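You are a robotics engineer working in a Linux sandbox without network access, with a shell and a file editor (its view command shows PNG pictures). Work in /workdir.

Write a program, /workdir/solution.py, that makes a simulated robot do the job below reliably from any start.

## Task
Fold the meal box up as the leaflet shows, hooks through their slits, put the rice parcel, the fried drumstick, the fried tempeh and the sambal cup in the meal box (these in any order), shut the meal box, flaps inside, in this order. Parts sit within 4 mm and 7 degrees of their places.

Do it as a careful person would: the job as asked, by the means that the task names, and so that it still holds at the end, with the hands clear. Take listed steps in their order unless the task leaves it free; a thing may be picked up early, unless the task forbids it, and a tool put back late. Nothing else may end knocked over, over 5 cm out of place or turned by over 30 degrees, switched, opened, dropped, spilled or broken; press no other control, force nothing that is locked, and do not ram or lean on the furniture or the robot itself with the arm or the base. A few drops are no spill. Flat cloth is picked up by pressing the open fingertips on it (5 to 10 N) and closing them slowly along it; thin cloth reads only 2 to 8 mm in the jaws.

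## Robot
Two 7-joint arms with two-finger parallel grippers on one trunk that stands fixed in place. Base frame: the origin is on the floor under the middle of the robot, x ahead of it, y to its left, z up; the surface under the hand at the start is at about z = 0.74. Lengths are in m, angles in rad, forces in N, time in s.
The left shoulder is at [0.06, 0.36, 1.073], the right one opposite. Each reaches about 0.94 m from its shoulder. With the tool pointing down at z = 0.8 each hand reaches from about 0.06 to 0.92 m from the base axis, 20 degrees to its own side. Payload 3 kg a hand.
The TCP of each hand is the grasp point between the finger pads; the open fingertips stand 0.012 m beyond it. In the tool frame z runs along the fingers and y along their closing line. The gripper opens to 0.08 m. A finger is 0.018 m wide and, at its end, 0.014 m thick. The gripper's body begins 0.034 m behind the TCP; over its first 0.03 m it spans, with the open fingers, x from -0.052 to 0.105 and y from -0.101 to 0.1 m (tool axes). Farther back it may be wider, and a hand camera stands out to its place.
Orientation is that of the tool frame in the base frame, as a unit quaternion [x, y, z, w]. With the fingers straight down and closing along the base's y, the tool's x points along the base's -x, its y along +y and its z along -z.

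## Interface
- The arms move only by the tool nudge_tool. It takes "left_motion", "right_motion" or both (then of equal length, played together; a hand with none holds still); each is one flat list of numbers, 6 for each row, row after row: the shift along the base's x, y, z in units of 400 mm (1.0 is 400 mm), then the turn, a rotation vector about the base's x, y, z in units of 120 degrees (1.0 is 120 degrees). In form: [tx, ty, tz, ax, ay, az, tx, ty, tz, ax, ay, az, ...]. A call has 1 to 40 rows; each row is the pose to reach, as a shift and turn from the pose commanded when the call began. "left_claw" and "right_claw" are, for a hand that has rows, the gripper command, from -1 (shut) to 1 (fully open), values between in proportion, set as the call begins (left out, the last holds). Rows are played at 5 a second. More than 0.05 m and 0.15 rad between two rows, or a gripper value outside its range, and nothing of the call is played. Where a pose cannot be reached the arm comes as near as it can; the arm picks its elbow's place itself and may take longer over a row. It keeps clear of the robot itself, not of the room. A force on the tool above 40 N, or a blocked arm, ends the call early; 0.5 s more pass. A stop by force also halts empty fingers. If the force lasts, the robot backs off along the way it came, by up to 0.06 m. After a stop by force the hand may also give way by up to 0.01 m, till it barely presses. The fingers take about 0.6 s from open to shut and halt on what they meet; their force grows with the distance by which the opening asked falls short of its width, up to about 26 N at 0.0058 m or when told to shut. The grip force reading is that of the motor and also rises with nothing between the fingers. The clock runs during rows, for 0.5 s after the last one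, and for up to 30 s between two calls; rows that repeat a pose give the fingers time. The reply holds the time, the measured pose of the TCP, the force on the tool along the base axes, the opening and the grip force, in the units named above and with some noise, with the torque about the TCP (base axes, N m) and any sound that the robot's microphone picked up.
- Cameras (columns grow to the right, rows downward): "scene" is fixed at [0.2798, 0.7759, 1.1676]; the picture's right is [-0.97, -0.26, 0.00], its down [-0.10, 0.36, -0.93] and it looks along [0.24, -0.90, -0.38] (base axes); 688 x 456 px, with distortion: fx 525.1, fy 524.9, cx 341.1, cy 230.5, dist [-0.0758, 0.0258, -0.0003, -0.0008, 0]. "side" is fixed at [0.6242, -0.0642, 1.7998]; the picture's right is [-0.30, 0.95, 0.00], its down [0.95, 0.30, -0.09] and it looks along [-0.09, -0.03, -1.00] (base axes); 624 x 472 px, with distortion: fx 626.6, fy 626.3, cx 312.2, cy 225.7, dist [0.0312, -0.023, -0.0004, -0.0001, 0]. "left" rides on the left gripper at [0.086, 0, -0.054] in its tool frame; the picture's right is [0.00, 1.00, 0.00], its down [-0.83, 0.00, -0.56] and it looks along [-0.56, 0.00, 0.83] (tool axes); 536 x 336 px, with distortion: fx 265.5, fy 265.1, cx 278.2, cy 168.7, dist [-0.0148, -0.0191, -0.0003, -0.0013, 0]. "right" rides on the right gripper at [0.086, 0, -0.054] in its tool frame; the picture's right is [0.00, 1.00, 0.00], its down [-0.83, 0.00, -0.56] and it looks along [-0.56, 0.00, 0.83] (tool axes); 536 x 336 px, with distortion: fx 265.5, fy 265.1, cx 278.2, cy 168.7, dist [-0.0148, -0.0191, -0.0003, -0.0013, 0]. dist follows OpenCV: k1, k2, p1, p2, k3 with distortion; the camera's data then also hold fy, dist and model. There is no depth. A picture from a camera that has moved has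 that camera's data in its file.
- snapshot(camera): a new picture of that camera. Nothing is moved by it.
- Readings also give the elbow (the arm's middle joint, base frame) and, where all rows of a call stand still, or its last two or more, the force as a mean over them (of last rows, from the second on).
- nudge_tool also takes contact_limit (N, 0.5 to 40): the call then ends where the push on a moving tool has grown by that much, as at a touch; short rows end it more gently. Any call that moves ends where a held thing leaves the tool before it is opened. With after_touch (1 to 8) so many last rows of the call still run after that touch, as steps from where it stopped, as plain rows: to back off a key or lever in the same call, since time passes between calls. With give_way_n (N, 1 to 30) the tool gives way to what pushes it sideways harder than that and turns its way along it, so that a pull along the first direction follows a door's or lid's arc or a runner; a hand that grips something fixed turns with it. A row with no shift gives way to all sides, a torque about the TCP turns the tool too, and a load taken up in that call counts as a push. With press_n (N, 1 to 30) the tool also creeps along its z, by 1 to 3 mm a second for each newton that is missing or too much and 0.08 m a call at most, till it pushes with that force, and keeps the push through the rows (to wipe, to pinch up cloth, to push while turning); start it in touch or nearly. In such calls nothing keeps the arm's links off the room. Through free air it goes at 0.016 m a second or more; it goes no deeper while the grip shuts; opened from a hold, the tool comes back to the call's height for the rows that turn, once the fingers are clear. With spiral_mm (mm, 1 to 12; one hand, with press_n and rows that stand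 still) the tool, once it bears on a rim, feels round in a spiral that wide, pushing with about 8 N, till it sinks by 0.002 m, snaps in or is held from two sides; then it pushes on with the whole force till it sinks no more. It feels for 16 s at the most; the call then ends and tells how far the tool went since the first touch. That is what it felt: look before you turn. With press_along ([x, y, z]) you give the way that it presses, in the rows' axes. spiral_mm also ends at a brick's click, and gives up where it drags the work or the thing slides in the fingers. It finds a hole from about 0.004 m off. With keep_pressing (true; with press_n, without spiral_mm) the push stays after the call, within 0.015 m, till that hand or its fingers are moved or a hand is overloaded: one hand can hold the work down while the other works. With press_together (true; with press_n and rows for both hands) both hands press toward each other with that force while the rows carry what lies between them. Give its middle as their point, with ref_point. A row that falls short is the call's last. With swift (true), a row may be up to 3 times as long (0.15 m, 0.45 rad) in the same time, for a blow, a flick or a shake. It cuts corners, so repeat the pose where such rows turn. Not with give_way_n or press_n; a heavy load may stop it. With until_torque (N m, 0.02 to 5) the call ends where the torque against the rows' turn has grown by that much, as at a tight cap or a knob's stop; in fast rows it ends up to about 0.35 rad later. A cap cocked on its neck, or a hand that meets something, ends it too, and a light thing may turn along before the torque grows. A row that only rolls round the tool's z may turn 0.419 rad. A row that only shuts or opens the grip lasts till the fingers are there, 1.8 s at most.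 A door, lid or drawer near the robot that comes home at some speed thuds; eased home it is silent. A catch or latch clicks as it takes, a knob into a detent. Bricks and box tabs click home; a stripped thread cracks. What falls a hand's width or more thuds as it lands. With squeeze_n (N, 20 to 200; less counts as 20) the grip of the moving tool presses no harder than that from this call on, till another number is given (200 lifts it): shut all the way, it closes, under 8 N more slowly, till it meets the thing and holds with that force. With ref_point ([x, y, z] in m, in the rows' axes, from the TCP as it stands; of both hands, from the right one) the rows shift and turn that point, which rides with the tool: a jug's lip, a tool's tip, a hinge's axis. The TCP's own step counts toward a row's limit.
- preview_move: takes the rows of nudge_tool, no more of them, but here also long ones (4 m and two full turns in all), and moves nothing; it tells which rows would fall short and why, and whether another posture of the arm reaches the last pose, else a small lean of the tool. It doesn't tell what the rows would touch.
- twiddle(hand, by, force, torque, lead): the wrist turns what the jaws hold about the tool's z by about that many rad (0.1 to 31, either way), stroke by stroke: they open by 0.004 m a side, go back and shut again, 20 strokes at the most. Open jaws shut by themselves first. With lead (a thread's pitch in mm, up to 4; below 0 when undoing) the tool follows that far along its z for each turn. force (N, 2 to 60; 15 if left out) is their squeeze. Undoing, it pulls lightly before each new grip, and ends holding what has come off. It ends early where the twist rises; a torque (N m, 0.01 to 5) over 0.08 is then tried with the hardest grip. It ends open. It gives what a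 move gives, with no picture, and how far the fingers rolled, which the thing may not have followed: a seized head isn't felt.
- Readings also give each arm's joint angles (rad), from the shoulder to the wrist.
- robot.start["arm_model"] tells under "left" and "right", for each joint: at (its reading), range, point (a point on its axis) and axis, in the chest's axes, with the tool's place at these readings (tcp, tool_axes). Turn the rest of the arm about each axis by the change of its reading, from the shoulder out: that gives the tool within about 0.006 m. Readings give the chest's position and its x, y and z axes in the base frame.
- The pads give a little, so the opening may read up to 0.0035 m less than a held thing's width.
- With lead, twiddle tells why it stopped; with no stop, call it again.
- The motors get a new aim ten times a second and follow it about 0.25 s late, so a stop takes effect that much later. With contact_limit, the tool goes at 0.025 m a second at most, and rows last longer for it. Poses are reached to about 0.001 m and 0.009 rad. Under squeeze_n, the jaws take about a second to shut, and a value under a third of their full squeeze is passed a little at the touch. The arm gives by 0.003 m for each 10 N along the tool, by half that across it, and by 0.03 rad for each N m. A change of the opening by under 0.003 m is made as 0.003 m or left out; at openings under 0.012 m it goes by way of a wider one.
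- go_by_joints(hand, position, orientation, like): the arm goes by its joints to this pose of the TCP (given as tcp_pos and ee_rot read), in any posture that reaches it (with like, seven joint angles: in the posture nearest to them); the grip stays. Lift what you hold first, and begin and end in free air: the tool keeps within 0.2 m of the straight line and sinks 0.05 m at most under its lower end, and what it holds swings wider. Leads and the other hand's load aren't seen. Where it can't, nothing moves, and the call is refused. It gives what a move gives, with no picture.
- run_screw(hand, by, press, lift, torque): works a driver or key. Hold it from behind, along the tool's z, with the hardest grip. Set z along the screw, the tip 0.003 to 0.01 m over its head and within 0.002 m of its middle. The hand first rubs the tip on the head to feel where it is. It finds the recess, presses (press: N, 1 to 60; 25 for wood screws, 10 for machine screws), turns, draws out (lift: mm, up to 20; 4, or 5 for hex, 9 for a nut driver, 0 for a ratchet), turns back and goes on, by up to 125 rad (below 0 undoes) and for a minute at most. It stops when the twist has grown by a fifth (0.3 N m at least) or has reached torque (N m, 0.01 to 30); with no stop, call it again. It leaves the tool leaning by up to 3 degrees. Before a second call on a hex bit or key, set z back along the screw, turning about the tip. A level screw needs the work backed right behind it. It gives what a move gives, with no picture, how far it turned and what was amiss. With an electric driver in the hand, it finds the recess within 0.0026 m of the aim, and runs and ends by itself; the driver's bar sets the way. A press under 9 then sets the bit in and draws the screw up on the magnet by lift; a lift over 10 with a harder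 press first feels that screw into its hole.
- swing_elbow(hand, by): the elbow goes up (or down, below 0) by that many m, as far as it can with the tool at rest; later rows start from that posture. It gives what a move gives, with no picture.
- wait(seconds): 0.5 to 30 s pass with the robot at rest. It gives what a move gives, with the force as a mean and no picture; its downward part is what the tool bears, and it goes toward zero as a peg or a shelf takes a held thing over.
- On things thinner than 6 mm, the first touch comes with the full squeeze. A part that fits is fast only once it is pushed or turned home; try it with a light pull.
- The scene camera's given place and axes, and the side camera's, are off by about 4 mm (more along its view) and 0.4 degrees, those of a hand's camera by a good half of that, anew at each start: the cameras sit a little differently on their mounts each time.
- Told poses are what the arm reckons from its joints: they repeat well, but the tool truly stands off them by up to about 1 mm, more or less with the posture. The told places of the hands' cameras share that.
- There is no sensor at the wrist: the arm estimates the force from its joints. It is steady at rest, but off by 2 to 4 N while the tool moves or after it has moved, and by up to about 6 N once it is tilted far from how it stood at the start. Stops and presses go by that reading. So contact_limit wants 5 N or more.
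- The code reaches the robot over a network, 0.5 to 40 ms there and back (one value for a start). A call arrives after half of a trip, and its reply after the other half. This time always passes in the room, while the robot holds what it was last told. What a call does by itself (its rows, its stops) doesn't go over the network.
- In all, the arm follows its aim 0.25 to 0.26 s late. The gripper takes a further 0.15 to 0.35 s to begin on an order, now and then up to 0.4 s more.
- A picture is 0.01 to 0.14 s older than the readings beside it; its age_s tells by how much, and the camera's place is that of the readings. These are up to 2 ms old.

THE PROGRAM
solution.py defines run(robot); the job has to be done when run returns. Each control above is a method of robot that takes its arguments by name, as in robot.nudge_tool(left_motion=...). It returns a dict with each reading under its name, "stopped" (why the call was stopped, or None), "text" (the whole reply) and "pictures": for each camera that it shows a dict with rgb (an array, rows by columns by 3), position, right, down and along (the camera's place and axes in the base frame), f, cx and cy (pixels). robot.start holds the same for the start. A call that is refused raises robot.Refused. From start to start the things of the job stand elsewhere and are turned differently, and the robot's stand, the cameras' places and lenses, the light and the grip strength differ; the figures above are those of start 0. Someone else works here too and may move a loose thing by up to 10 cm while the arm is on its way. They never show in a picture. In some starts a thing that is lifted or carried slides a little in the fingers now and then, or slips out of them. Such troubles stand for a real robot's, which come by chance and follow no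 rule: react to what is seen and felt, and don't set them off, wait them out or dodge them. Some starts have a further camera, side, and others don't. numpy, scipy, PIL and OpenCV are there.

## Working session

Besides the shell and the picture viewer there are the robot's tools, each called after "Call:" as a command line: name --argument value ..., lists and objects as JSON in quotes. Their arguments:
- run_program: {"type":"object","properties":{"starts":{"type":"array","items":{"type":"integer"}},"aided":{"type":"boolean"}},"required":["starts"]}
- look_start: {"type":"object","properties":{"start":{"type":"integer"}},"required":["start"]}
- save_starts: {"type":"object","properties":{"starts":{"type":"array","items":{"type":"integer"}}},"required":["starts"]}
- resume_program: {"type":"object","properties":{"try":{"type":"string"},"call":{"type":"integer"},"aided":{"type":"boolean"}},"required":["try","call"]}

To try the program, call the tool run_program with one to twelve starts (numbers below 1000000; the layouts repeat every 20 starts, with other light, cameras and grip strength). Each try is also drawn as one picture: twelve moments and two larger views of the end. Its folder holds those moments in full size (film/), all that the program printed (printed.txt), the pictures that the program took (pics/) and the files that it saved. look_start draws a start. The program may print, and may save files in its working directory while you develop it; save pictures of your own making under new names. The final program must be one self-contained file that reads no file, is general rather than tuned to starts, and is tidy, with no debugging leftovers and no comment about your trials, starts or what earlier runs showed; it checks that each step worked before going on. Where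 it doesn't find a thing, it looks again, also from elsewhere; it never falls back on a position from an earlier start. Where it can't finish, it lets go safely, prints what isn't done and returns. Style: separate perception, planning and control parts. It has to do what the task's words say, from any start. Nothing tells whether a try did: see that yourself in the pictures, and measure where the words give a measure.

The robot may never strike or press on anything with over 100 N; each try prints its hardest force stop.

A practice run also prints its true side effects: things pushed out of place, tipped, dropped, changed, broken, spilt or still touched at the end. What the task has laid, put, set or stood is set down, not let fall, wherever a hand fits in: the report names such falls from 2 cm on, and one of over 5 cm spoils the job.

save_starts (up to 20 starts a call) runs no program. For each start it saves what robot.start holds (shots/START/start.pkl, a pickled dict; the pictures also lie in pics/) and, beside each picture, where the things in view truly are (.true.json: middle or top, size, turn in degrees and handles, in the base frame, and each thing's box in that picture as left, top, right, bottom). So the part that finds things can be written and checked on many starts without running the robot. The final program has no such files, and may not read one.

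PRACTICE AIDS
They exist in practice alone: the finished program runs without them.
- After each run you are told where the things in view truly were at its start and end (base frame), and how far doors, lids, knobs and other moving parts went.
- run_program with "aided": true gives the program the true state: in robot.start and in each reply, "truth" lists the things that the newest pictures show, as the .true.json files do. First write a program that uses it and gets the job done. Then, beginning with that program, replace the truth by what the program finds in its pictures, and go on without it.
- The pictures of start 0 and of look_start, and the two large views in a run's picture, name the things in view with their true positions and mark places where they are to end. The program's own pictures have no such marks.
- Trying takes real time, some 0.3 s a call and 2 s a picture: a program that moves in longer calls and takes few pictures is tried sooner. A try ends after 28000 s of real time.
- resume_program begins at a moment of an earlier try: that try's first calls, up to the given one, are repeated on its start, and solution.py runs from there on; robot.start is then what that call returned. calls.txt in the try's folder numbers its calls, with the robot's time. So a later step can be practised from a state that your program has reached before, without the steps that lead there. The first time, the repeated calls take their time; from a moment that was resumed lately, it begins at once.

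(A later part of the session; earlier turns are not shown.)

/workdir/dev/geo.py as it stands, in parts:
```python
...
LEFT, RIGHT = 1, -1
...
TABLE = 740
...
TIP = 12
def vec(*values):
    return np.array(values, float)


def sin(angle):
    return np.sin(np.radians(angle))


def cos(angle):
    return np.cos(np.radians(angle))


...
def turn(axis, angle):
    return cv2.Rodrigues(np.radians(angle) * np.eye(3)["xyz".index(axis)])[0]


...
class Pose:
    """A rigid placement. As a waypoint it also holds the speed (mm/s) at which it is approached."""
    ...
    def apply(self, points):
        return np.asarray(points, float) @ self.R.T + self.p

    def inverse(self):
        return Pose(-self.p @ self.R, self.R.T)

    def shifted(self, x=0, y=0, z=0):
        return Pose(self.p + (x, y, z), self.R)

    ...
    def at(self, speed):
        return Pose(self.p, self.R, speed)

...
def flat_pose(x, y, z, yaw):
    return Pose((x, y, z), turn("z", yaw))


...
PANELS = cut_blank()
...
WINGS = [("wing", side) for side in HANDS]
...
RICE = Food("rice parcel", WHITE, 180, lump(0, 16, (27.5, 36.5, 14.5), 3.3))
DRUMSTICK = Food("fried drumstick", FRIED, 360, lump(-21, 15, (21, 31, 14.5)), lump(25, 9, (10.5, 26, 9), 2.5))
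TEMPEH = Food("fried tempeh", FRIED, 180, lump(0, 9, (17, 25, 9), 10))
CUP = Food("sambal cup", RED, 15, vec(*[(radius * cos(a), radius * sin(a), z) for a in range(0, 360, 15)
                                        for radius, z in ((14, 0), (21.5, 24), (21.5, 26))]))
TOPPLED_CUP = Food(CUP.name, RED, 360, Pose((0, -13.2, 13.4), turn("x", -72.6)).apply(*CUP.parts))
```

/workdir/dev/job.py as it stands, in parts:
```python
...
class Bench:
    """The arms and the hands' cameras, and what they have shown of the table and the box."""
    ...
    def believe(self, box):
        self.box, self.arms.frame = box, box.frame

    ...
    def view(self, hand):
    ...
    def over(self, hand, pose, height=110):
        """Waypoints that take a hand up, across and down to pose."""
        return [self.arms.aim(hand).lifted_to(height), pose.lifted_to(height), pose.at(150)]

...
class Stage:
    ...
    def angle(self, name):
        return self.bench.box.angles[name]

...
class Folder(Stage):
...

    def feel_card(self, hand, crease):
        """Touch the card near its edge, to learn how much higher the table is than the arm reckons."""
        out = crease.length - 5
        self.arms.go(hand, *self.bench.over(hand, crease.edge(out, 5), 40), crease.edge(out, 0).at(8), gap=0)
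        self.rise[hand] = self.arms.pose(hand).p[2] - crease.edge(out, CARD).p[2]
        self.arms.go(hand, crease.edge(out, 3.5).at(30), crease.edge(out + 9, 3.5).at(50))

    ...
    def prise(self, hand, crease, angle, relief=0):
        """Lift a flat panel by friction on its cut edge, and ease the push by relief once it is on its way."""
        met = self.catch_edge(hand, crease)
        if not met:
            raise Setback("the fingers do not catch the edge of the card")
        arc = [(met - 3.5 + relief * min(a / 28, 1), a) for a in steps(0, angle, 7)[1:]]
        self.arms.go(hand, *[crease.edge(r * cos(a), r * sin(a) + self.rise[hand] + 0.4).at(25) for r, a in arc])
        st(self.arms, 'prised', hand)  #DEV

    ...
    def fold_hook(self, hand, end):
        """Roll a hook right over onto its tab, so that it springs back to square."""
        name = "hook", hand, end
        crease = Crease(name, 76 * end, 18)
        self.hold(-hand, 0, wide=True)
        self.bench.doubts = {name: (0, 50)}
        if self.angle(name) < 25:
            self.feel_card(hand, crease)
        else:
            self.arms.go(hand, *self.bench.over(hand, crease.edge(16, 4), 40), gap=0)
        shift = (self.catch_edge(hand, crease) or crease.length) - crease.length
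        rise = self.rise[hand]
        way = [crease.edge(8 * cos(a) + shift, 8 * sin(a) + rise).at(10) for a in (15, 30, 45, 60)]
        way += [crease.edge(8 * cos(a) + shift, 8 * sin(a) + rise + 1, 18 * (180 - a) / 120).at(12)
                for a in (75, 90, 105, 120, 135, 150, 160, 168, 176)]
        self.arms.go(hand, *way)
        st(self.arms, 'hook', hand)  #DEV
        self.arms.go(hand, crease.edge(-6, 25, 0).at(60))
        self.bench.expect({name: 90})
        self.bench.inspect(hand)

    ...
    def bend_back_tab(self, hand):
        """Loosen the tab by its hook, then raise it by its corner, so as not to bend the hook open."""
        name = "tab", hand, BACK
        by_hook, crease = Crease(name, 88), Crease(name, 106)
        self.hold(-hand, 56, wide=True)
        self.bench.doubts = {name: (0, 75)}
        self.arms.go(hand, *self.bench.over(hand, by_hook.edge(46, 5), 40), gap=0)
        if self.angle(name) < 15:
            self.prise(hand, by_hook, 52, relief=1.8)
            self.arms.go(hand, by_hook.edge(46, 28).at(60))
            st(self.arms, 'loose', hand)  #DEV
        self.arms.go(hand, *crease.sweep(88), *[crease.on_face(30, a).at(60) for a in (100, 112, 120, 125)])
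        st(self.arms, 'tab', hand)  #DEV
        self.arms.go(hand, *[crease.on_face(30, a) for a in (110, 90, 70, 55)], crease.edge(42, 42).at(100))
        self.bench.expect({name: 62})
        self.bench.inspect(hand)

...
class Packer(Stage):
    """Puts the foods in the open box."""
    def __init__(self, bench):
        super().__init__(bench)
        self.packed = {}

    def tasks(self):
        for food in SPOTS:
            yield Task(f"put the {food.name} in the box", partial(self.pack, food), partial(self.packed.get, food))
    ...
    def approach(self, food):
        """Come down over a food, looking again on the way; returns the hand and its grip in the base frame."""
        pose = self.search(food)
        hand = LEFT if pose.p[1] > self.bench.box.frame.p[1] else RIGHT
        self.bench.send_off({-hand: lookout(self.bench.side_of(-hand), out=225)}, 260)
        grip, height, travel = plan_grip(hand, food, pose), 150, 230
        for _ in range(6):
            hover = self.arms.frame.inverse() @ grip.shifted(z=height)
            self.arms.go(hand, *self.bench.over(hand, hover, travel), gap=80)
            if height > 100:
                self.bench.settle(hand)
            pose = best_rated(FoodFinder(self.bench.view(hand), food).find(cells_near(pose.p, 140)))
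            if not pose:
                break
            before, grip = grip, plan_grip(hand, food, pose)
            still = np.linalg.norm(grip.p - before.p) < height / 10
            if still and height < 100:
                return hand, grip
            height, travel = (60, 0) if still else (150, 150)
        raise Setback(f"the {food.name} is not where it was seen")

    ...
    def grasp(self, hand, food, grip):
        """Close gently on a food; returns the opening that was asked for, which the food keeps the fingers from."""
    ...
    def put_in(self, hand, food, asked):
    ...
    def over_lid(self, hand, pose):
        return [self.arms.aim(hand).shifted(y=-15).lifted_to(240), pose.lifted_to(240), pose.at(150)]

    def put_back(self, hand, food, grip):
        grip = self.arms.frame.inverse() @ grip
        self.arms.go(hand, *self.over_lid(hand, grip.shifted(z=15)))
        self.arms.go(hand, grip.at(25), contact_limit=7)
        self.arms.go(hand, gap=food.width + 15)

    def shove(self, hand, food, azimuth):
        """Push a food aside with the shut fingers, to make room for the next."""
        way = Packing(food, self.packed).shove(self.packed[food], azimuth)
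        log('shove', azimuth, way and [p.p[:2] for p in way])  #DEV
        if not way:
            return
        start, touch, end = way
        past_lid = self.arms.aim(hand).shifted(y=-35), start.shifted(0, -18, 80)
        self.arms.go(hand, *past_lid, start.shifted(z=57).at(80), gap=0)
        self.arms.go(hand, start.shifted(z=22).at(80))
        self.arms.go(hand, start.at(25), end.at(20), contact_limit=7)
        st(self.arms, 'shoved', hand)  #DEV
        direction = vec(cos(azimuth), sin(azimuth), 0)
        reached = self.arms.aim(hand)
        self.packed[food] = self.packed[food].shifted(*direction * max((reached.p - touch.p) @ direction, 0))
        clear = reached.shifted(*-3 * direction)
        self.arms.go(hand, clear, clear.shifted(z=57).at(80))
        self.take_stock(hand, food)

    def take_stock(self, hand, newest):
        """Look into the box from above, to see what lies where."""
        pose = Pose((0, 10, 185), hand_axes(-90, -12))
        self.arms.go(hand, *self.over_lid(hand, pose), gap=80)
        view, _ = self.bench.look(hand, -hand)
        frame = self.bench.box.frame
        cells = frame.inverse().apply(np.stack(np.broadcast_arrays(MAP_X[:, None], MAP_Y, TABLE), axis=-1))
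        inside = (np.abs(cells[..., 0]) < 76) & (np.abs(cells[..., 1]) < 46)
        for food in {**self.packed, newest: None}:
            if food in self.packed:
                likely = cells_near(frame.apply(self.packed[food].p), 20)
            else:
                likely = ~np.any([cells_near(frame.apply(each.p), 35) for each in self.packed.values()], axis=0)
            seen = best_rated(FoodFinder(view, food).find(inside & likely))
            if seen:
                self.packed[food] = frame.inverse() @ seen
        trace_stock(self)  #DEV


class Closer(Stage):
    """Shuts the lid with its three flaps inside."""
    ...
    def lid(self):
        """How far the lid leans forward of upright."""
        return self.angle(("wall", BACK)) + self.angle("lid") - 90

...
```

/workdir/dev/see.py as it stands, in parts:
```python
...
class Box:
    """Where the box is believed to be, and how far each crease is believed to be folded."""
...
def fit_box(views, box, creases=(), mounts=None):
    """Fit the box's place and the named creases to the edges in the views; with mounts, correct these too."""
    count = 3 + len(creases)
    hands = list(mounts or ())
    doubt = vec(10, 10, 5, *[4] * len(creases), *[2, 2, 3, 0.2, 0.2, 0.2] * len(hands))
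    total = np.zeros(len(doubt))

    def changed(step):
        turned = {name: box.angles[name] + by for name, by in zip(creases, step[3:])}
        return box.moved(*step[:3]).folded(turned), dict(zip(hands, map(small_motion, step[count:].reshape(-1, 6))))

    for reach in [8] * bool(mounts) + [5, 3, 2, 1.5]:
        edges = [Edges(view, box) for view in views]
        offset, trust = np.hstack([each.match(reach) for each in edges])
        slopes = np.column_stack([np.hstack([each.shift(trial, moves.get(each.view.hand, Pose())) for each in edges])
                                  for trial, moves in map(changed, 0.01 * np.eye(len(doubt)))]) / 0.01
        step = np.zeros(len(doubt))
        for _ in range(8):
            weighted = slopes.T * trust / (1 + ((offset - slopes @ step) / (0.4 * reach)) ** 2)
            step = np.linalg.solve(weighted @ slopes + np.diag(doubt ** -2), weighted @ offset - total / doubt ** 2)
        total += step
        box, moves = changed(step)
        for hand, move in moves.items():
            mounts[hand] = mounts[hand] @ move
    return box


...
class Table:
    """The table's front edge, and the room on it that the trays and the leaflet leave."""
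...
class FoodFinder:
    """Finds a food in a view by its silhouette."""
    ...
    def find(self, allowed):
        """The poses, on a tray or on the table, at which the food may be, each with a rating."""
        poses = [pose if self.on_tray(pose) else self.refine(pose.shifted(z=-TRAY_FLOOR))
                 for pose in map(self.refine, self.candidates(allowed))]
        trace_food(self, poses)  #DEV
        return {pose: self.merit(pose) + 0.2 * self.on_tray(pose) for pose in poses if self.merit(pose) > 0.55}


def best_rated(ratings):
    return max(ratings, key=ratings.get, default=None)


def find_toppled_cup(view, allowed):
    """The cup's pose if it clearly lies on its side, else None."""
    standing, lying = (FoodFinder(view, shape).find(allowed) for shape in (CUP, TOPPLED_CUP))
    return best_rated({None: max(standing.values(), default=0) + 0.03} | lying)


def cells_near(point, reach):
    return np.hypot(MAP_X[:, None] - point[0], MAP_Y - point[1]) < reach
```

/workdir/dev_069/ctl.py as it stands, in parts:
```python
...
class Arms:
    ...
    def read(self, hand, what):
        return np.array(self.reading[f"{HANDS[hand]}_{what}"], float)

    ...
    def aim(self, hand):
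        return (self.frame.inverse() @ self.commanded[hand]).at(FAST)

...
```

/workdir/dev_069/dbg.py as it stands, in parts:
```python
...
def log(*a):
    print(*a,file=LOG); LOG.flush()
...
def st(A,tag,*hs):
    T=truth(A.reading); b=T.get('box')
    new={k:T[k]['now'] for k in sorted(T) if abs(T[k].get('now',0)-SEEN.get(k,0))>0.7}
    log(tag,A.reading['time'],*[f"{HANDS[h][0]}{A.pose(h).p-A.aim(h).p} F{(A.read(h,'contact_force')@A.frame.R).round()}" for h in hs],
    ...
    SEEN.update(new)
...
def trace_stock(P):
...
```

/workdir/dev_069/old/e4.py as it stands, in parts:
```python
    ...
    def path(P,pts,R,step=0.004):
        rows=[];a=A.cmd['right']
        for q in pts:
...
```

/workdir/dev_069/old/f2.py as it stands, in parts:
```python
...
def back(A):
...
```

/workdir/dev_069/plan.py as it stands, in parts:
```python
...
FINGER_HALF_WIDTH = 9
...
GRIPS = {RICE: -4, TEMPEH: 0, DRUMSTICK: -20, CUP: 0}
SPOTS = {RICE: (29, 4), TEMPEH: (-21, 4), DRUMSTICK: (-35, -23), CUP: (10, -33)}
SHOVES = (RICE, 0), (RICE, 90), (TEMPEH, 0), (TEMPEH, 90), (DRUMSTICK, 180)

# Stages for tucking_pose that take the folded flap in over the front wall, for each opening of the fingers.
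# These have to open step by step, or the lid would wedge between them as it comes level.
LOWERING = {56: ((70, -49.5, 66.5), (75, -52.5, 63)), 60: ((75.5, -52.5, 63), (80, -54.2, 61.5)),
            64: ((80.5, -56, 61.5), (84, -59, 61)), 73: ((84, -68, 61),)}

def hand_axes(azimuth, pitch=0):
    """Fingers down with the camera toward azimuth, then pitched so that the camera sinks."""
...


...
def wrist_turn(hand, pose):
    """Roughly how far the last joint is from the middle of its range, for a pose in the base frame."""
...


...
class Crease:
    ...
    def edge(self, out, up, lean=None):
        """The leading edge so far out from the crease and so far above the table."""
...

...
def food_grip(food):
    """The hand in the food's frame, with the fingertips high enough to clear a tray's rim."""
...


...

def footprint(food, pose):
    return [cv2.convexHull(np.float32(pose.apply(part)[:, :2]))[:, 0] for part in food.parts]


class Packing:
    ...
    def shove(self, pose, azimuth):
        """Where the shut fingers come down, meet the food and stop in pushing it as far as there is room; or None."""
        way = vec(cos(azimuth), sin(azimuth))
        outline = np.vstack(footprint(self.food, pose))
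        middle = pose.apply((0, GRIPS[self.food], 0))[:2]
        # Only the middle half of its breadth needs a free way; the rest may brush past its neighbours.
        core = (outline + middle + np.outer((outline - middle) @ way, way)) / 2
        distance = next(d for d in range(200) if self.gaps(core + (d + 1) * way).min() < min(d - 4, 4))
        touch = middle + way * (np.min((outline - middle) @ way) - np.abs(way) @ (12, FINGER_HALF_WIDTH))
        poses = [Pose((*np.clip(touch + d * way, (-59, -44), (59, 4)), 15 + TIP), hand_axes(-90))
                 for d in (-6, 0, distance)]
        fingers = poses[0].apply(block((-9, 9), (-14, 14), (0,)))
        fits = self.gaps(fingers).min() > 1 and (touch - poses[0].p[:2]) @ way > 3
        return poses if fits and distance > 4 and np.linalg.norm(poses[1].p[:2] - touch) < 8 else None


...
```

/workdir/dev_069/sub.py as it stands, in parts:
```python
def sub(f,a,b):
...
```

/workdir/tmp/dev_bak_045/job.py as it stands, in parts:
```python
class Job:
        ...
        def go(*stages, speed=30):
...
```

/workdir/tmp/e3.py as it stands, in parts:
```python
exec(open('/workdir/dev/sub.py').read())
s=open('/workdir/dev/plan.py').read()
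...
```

View /workdir/tmp/a.png

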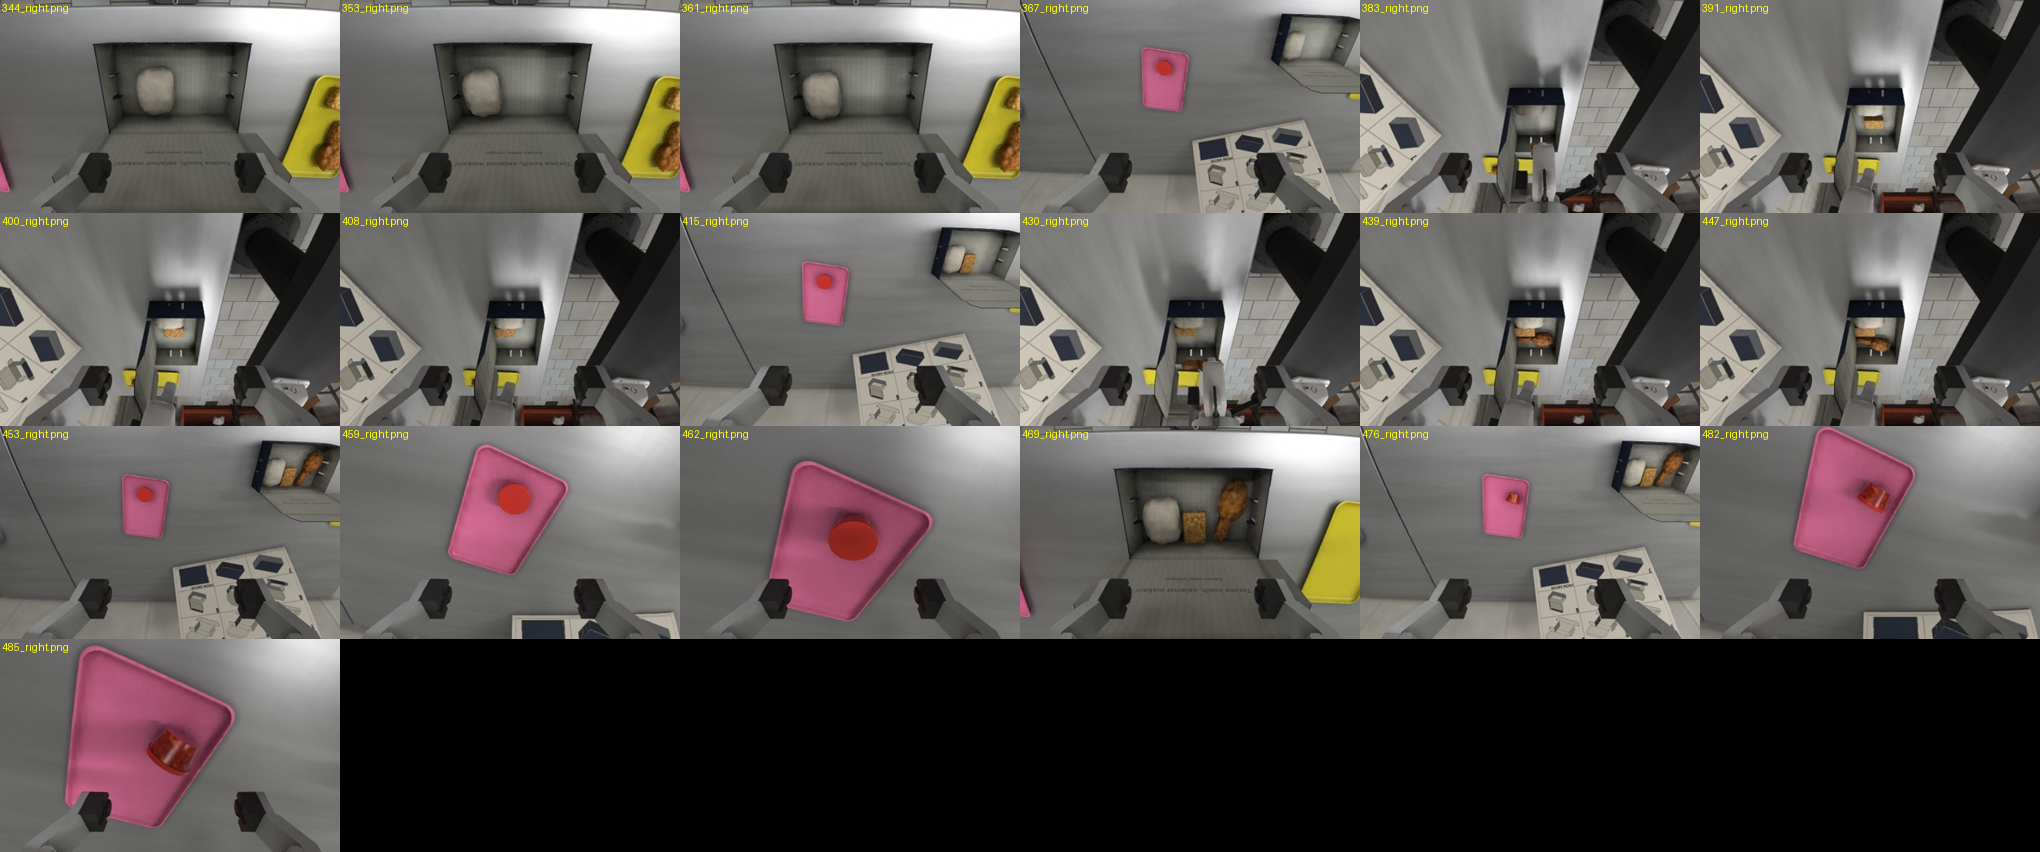

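```bash
cd /workdir && python3 - <<'EOF'
exec(open('dev/sub.py').read())
sub('see.py','default=0) + 0.03}','default=0) + 0.05}')
sub('plan.py','''def footprint(food, pose):''','''def plan_righting(cup):
    """The way of the shut fingers that tip a toppled cup back onto its foot, by a rising push on its lid."""
    half = np.abs(cup.R[:2, 1]) @ SHUT_FINGERS
    points = cup.apply([(0, y + half, z + TIP) for y, z in ((18, 30), (8, 31), (0, 36.5), (-9, 39), (-30, 38))])
    if np.all(np.abs(cup.p[:2]) < (88, 58)):
        points[:, :2] = np.clip(points[:, :2], *POKING_RANGE)
    return [Pose(point, hand_axes(-90)) for point in points]


def footprint(food, pose):''')
sub('plan.py','np.abs(way) @ (12, FINGER_HALF_WIDTH))','np.abs(way) @ SHUT_FINGERS)')
sub('plan.py','np.clip(touch + d * way, (-59, -44), (59, 4))','np.clip(touch + d * way, *POKING_RANGE)')
sub('plan.py','''(DRUMSTICK, 180)
''','''(DRUMSTICK, 180)

# Along the box's x and y: the half sizes of the shut fingers, and from where to where they fit into the box.
SHUT_FINGERS = 12, FINGER_HALF_WIDTH
POKING_RANGE = (-59, -44), (59, 4)
''')
sub('job.py','''        self.packed = {}

''','''        self.packed = {}
        self.rightings_left = 6

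''')
sub('job.py','''        for _ in range(6):
            hover =''','''        for _ in range(8):
            hover =''')
sub('job.py','''            pose = best_rated(FoodFinder(self.bench.view(hand), food).find(cells_near(pose.p, 140)))
''','''            view, nearby = self.bench.view(hand), cells_near(pose.p, 140)
            if food is CUP and self.right_cup(view, nearby):
                continue
            pose = best_rated(FoodFinder(view, food).find(nearby))
''')
sub('job.py','''    def shove(self, hand, food, azimuth):
        """Push a food aside with the shut fingers, to make room for the next."""''','''    def poke(self, hand, start, *way):
        """Bring the shut fingers down at start and push gently along the way; returns where they got to."""
        past_lid = self.arms.aim(hand).shifted(y=-35), start.shifted(0, -18, 80)
        self.arms.go(hand, *past_lid, start.shifted(z=57).at(80), gap=0)
        self.arms.go(hand, start.shifted(z=22).at(80))
        self.arms.go(hand, start.at(25), *[pose.at(20) for pose in way], contact_limit=7)
        st(self.arms, 'poked', hand)  #DEV
        reached = self.arms.aim(hand)
        clear = reached.shifted(*np.clip(start.p - reached.p, -3, 3)[:2])
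        self.arms.go(hand, clear, clear.shifted(z=57).at(80))
        return reached

    def right_cup(self, view, allowed):
        """If the view shows the cup on its side, tip it back onto its foot; returns whether that was tried."""
        cup = find_toppled_cup(view, allowed)
        if not cup:
            return False
        if not self.rightings_left:
            print("The sambal cup could not be stood up again.")
            return False
        self.rightings_left -= 1
        log('TOPPLED', (self.arms.frame.inverse() @ cup).p, round((self.arms.frame.inverse() @ cup).yaw))  #DEV
        self.poke(view.hand, *plan_righting(self.arms.frame.inverse() @ cup))
        return True

    def shove(self, hand, food, azimuth):
        """Push a food aside, to make room for the next."""''')
sub('job.py','''        past_lid = self.arms.aim(hand).shifted(y=-35), start.shifted(0, -18, 80)
        self.arms.go(hand, *past_lid, start.shifted(z=57).at(80), gap=0)
        self.arms.go(hand, start.shifted(z=22).at(80))
        self.arms.go(hand, start.at(25), end.at(20), contact_limit=7)
        st(self.arms, 'shoved', hand)  #DEV
        direction = vec(cos(azimuth), sin(azimuth), 0)
        reached = self.arms.aim(hand)
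        self.packed[food] = self.packed[food].shifted(*direction * max((reached.p - touch.p) @ direction, 0))
        clear = reached.shifted(*-3 * direction)
        self.arms.go(hand, clear, clear.shifted(z=57).at(80))
''','''        direction = vec(cos(azimuth), sin(azimuth), 0)
        pushed = (self.poke(hand, start, end).p - touch.p) @ direction
        self.packed[food] = self.packed[food].shifted(*direction * max(pushed, 0))
''')
sub('job.py','''        trace_stock(self)  #DEV
''','''        trace_stock(self)  #DEV
        if newest is CUP and self.right_cup(view, inside):
            self.take_stock(hand, CUP)
''')
# hooks and back tab
sub('job.py','''    def feel_card(self, hand, crease):
        """Touch the card near its edge, to learn how much higher the table is than the arm reckons."""
        out = crease.length - 5
''','''    def feel_card(self, hand, crease, inset=5):
        """Touch the card near its edge, to learn how much higher the table is than the arm reckons."""
        out = crease.length - inset
''')
sub('job.py','crease.edge(out + 9, 3.5).at(50))','crease.edge(crease.length + 4, 3.5).at(50))')
sub('job.py','''        """Lift a flat panel by friction on its cut edge, and ease the push by relief once it is on its way."""
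''','''        """Lift a flat panel by friction on its cut edge, and ease the push by relief once it is on its way.

        At steep angles the fingers lean with the panel, so as not to bend a hook on its edge open.
        """
''')
sub('job.py','''        self.arms.go(hand, *[crease.edge(r * cos(a), r * sin(a) + self.rise[hand] + 0.4).at(25) for r, a in arc])
''','''        up = self.rise[hand] + 0.4
        self.arms.go(hand, *[crease.edge(r * cos(a), r * sin(a) + up, max(a - 42, 0)).at(25) for r, a in arc])
''')
sub('job.py','''        self.arms.go(hand, *way)
        st(self.arms, 'hook', hand)''','''        self.arms.go(hand, *way, way[-1], way[-1])
        st(self.arms, 'hook', hand)''')
sub('job.py','''        self.arms.go(hand, *self.bench.over(hand, by_hook.edge(46, 5), 40), gap=0)
        if self.angle(name) < 15:
            self.prise(hand, by_hook, 52, relief=1.8)
            self.arms.go(hand, by_hook.edge(46, 28).at(60))
            st(self.arms, 'loose', hand)  #DEV
''','''        if self.angle(name) < 15:
            self.feel_card(hand, crease, 20)
            self.prise(hand, by_hook, 52, relief=1.8)
            self.arms.go(hand, by_hook.edge(46, 28).at(60))
            st(self.arms, 'loose', hand)  #DEV
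        else:
            self.arms.go(hand, *self.bench.over(hand, crease.edge(46, 5), 40), gap=0)
''')
EOF
cat dev/mk.py; cat dev/x11.py; grep -n "def steps" -A4 dev/geo.py;  grep -n "def apply" -A3 dev/geo.py
```

```text
#!/usr/bin/env python3
"""mk.py files... : concatenates into solution.py, adds which_start(robot) for experiments"""
import sys,glob,json,re
F={}
for f in glob.glob('/workdir/shots/*/pics/000_scene.json'):
    F[int(f.split('/')[-3])]=json.load(open(f))['position']
src=''.join(open('/workdir/dev/'+f).read()+'\n' for f in 'geo.py see.py plan.py ctl.py job.py dbg.py'.split()+[a for a in sys.argv[1:] if a.endswith('.py')])
for f in sys.argv[1:]:
    if '=' in f: src+=f+'\n'
    if '@' in f:   # run@task : restores the state at the task's first attempt, prints the call to resume at
        r,n=f.split('@'); d=glob.glob(f'/workdir/runs/{r}*')[0] if '_' not in r else '/workdir/runs/'+r
        S=[s for s in map(eval,open(d+'/tasks.txt')) if s['n']==int(n)][0]; src+=f'\nRESUME.append({S!r})\n'
        print('resume',d,[l for l in open(d+'/calls.txt') if l[0].isdigit() and 'snapshot' not in l and float(l.split()[1])<=S['t']+.06][-1])
if 'which_start' in src:
    src+=f"\n_FP={F}\ndef which_start(robot):\n    p=robot.start['pictures']['scene']['position']\n    return min(_FP,key=lambda k:np.linalg.norm(p-_FP[k]))\n"
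compile(src,'solution.py','exec')
open('/workdir/solution.py','w').write(src)
import symtable,builtins
top=symtable.symtable(src,'solution.py','exec'); known={s.get_name() for s in top.get_symbols() if s.is_assigned() or s.is_imported() or s.is_namespace()}|set(dir(builtins))
def walk(t):
    for s in t.get_symbols():
        if s.is_global() and s.is_referenced() and s.get_name() not in known: print('UNDEFINED',s.get_name(),'in',t.get_name())
    for c in t.get_children(): walk(c)
walk(top)
ts0=trace_start
def trace_start(B,tasks):
    t=ts0(B,tasks); B.arms.commanded={h:B.arms.measured(h) for h in HANDS}
    B.doubts={"lid": (20, 95), "tuck": (20, 60), **dict.fromkeys(WINGS, (0, 20))}
    B.expect(dict.fromkeys(("lid", "tuck", *WINGS), 90)); B.inspect(*HANDS)
    return tasks[-1:]
51:def steps(first, last, step):
52-    """Evenly spaced values from first to last, no more than step apart."""
53-    return np.linspace(first, last, int(np.ceil(abs(last - first) / step)) + 1)
54-
55-
65:    def apply(self, points):
66-        return np.asarray(points, float) @ self.R.T + self.p
67-
68-    def inverse(self):
```

```bash
cd /workdir && cat > dev/x15.py <<'EOF'
def run(robot):
    B=Bench(robot); A=B.arms
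    B.table=Table.__new__(Table); B.table.edge=340; B.table.room=np.full((400,800),99.)
    ang={k:90 for k in PANELS}; ang.update({'floor':0,'lid':0,'tuck':0,**dict.fromkeys(WINGS,34)})
    B.believe(Box(flat_pose(440,-5,TABLE,-90),ang))
    P=Packer(B); h=RIGHT
    P.packed={RICE:flat_pose(48,16,1.5,0),TEMPEH:flat_pose(-1,29,1.5,0),DRUMSTICK:flat_pose(-52,0,1.5,-18)}
    GRIPS[TOPPLED_CUP]=6
    def tilt(tag):
        B.view(h); t=TR[CUP.name]; log('>>',tag,'tilt',t['tilt'],A.frame.inverse().apply(1000*vec(*t['centre'])),'tries',6-P.rightings_left); P.rightings_left=6
    def topple(grip):
        P.grasp(h,CUP,grip); g=A.aim(h).shifted(z=4)
        r=g@Pose((0,0,0),turn('y',58))
        if r.apply((86,0,0))[2]<g.p[2]: r=g@Pose((0,0,0),turn('y',-58))
        A.go(h,g,r); A.go(h,gap=70); A.go(h,r.shifted(z=60),g.shifted(z=100))
        return find_toppled_cup(B.view(h),cells_near(grip.p,80))
    def regrip(cup,flip=None):
        gs=sorted([cup@flat_pose(0,6,0,y)@food_grip(CUP) for y in(0,180)],key=lambda e:abs(wrist_turn(h,e)))
        g=gs[0]; P.grasp(h,CUP,g); return g
    try:
        _,grip=P.approach(CUP); tilt('tray0'); home=Pose((579,-406,grip.p[2]),grip.R)
        for yaw in (35,-60,110):
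            g=regrip(topple(grip)); a=A.aim(h); to=Pose(A.frame.inverse().apply(home.p),turn('z',yaw)@a.R)
            A.go(h,a.shifted(z=8),to.shifted(z=8),to.at(20)); A.go(h,gap=70); A.go(h,to.shifted(z=80))
            _,grip=P.approach(CUP); tilt(f'tray{yaw}')
        for n,yaw in enumerate((0,180,90)):
            g=regrip(topple(grip))
            if yaw:
                a=A.aim(h); to=Pose(A.frame.inverse().apply(home.p),turn('z',90)@a.R)
                A.go(h,a.shifted(z=8),to.shifted(z=8),to.at(20)); A.go(h,gap=70); back=Pose(to.p,turn('z',-yaw)@to.R)
                A.go(h,to.shifted(z=50),back.shifted(z=50),back.at(40)); A.go(h,gap=24)
            P.put_in(h,CUP,20); P.take_stock(h,CUP); tilt(f'box{yaw}')
            g=B.box.frame@Pose(P.packed[CUP].p+(0,0,24.5),hand_axes(-90)); A.go(h,*P.over_lid(h,A.frame.inverse()@g.shifted(z=70)),gap=56)
            A.go(h,(A.frame.inverse()@g).at(40),contact_limit=8); A.go(h,gap=24); A.go(h,A.aim(h).shifted(z=70).at(60)); P.put_back(h,CUP,home); A.go(h,A.aim(h).shifted(z=70)); del P.packed[CUP]
            _,grip=P.approach(CUP); tilt('back')
    except Exception as e:
        import traceback; log(traceback.format_exc()[-600:])
EOF
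python3 dev/mk.py && python3 dev/fake.py 10 | tail -2 && timeout 500 dev/K T=8,12 | head -40; python3 dev/mk.py x15.py
```

```text
The meal box is folded, filled and shut.
calls 270 pics 103 time 621.5
L6 e340 at [ 470. -120.] slides 2 t704
    8 rlim -0.05 q4=2.97 t220
L11 e340 at [ 455. -135.] slides 2 t710
    8 rjump -0.05 q5 t225; rlim -0.10 q4=3.02 t225
```

Call:
resume_program --try "070_start261" --call 435 --aided true

```text
start 261: the program ran to its end; ended at 896 s after 108 calls; force stops 0; side effects: none; picture: runs/071_start261/film.png
truly, at the start (base frame, m): meal box middle [0.61, -0.162, 0.741], turned 81.0 degrees; rice parcel middle [0.618, -0.412, 0.76], turned -103.0 degrees; meal box inside top [0.61, -0.162, 0.741], turned 81.0 degrees; fried drumstick middle [0.562, 0.283, 0.759], turned -87.0 degrees; fried tempeh middle [0.471, 0.272, 0.753], turned -101.0 degrees; sambal cup middle [0.525, -0.398, 0.757], turned -99.0 degrees; yellow tray middle [0.536, 0.271, 0.746], turned -95.0 degrees; meal box left lid wing middle [0.424, -0.229, 0.741], turned to 0.0 degrees (shut 90.0, open 0.0); meal box back left hook middle [0.513, -0.283, 0.741], turned to 0.0 degrees (shut 90.0, open 0.0); meal box back left corner tab middle [0.508, -0.256, 0.741], turned to 0.0 degrees (shut 90.0, open 0.0); meal box back right hook middle [0.557, -0.017, 0.741], turned to 0.0 degrees (shut 90.0, open 0.0); meal box back right corner tab middle [0.543, -0.041, 0.741], turned to 0.0 degrees (shut 90.0, open 0.0); meal box left wall middle [0.591, -0.278, 0.741], turned to 0.0 degrees (shut 90.0, open 0.0); pink tray middle [0.579, -0.406, 0.746], turned -99.0 degrees; meal box lid middle [0.439, -0.134, 0.741], turned to -0.0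 degrees (shut 90.0, open 0.0); meal box right lid wing middle [0.455, -0.04, 0.741], turned to 0.0 degrees (shut 90.0, open 0.0)
truly, at the end (base frame, m): meal box middle [0.447, -0.003, 0.741], turned -90.0 degrees; rice parcel middle [0.464, -0.052, 0.757], turned -88.0 degrees; meal box inside top [0.447, -0.003, 0.741], turned -90.0 degrees; fried drumstick middle [0.455, 0.047, 0.756], turned 74.0 degrees; fried tempeh middle [0.475, -0.003, 0.75], turned 1.0 degrees; sambal cup middle [0.496, -0.388, 0.763], turned -82.0 degrees; pink tray middle [0.578, -0.406, 0.746], turned -99.0 degrees; meal box left lid wing middle [0.5, 0.09, 0.855], turned to 35.3 degrees (shut 90.0, open 0.0); meal box tuck flap middle [0.507, -0.003, 0.926], turned to -0.0 degrees (shut 90.0, open 0.0); meal box left wall middle [0.447, 0.085, 0.77], turned to 89.9 degrees (shut 90.0, open 0.0); meal box back left corner tab middle [0.486, 0.087, 0.768], turned to 89.8 degrees (shut 90.0, open 0.0); meal box front left corner tab middle [0.407, 0.087, 0.768], turned to 90.0 degrees (shut 90.0, open 0.0); meal box lid middle [0.506, -0.003, 0.856], turned to -1.5 degrees (shut 90.0, open 0.0); yellow tray middle [0.536, 0.271, 0.746], turned -95.0 degrees; meal box back left hook middle [0.465, 0.082, 0.758], turned to 87.7 degrees (shut 90.0, open 0.0); meal box front left hook middle [0.429, 0.082, 0.759], turned to 87.5 degrees (shut 90.0, open 0.0)
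truly, parts that move: meal box left lid wing turns from 90 (shut) to 0 (open) degrees: 0 at the start, -0.2 to 75.4 on the way, 35.3 at the end; meal box back left hook turns from 90 (shut) to 0 (open) degrees: 0 at the start, -0.2 to 172 on the way, 87.7 at the end; meal box back left corner tab turns from 90 (shut) to 0 (open) degrees: 0 at the start, -0.2 to 125.4 on the way, 89.8 at the end; meal box back right hook turns from 90 (shut) to 0 (open) degrees: 0 at the start, -0.2 to 172 on the way, 87.4 at the end; meal box back right corner tab turns from 90 (shut) to 0 (open) degrees: 0 at the start, -0.2 to 124.4 on the way, 89.7 at the end; meal box left wall turns from 90 (shut) to 0 (open) degrees: 0 at the start, 0 to 168.1 on the way, 89.9 at the end; meal box lid turns from 90 (shut) to 0 (open) degrees: -0 at the start, -1.5 to 0.8 on the way, -1.5 at the end; meal box right lid wing turns from 90 (shut) to 0 (open) degrees: 0 at the start, -0.1 to 75.6 on the way, 35 at the end
The sambal cup could not be stood up again.
The sambal cup could not be stood up again.
```

```bash
cd /workdir && grep -v "food" runs/071_start261/log.txt | cut -c1-150; ls runs/071_start261/pics/*right.png | wc -l; python3 - <<'EOF'
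from PIL import Image,ImageDraw
import glob,os
d='runs/071_start261/pics/'
fs=sorted(glob.glob(d+'*right.png'))[-12:]
W=Image.new('RGB',(6*300,260*2))
for i,f in enumerate(fs):
    m=Image.open(f).convert('RGB').crop((120,0,420,260)); ImageDraw.Draw(m).text((2,2),os.path.basename(f),fill='yellow'); W.paste(m,(300*(i%6),260*(i//6)))
W.save('tmp/a.png')
EOF
```

```text
LOOK2 732.4 lr [449.   -3.9] -90.7 a0.49 err[0.9 2. ] -0.7 
TOPPLED [369.2  93.3   4. ] -22
poked 749.6 r[-0.4  0.4  0.2] F[ 2.  1. -0.] | [-1. -2.  1.] 1 t0 BLT=89.8 BRT=89.7 FLT=90 LID=-1.5 LW=89.9 LWG=35.3 RWG=35
TOPPLED [367.3  62.8   4. ] -1
poked 762.3 r[-0.2  0.2  0.4] F[0. 2. 0.] | [-1. -2.  1.] 1 t0 BLH=87.7
TOPPLED [371.4  55.2   4. ] 144
   !! stopped in row 6 (right hand): the force on the tool changed by as much as was asked; the commanded pose now lies on the row's line, as far alon
poked 779.5 r[0. 0. 0.] F[ 0. -0.  2.] | [-1. -2.  1.] 1 t0 BRH=87.4 FRT=90 RW=89.6
>> tray0 tilt 15 [369.4  57.9  21. ] tries 3
grasp 38.5 42.0 14.1
grasp 38.5 42.0 13.8
LOOK12 811.2 lr [448.3  -3.8] -90.7 a0.44 err[0.8 1.3] -0.7 
TOPPLED [404.3 130.7   4. ] 34
poked 828.6 r[-0.4  0.1  0.3] F[-1. -1.  0.] | [-1. -1.  1.] 1 t0 FLH=87.5
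TOPPLED [413.8 103.1   4. ] 0
poked 841.3 r[-0.2 -0.2 -0.2] F[0. 1. 1.] | [-1. -1.  1.] 1 t0 
TOPPLED [412.9  67.6   4. ] -146
   !! stopped in row 7 (right hand): the force on the tool changed by as much as was asked; the commanded pose now lies on the row's line, as far alon
poked 851.5 r[0. 0. 0.] F[ 1. -1.  0.] | [-1. -1.  1.] 1 t0 
TOPPLED [411.2  68.7   4. ] -139
poked 864.7 r[-0.2  0.9  1. ] F[ 2. -2.  3.] | [-1. -1.  1.] 1 t0 
TOPPLED [394.1  89.3   4. ] 2
poked 877.4 r[ 0.2  0.5 -0.1] F[1. 1. 0.] | [-1. -1.  1.] 1 t0 
TOPPLED [391.9  55.    4. ] -136
   !! stopped in row 7 (right hand): the force on the tool changed by as much as was asked; the commanded pose now lies on the row's line, as far alon
poked 887.6 r[0. 0. 0.] F[ 1. -1.  0.] | [-1. -1.  1.] 1 t0 
Traceback (most recent call last):
  File "solution.py", line 2002, in run
    _,grip=P.approach(CUP); tilt(f'tray{yaw}')
           ~~~~~~~~~~^^^^^
  File "solution.py", line 1633, in approach
<run_path>.Setback: the sambal cup is not where it was seen

19
```

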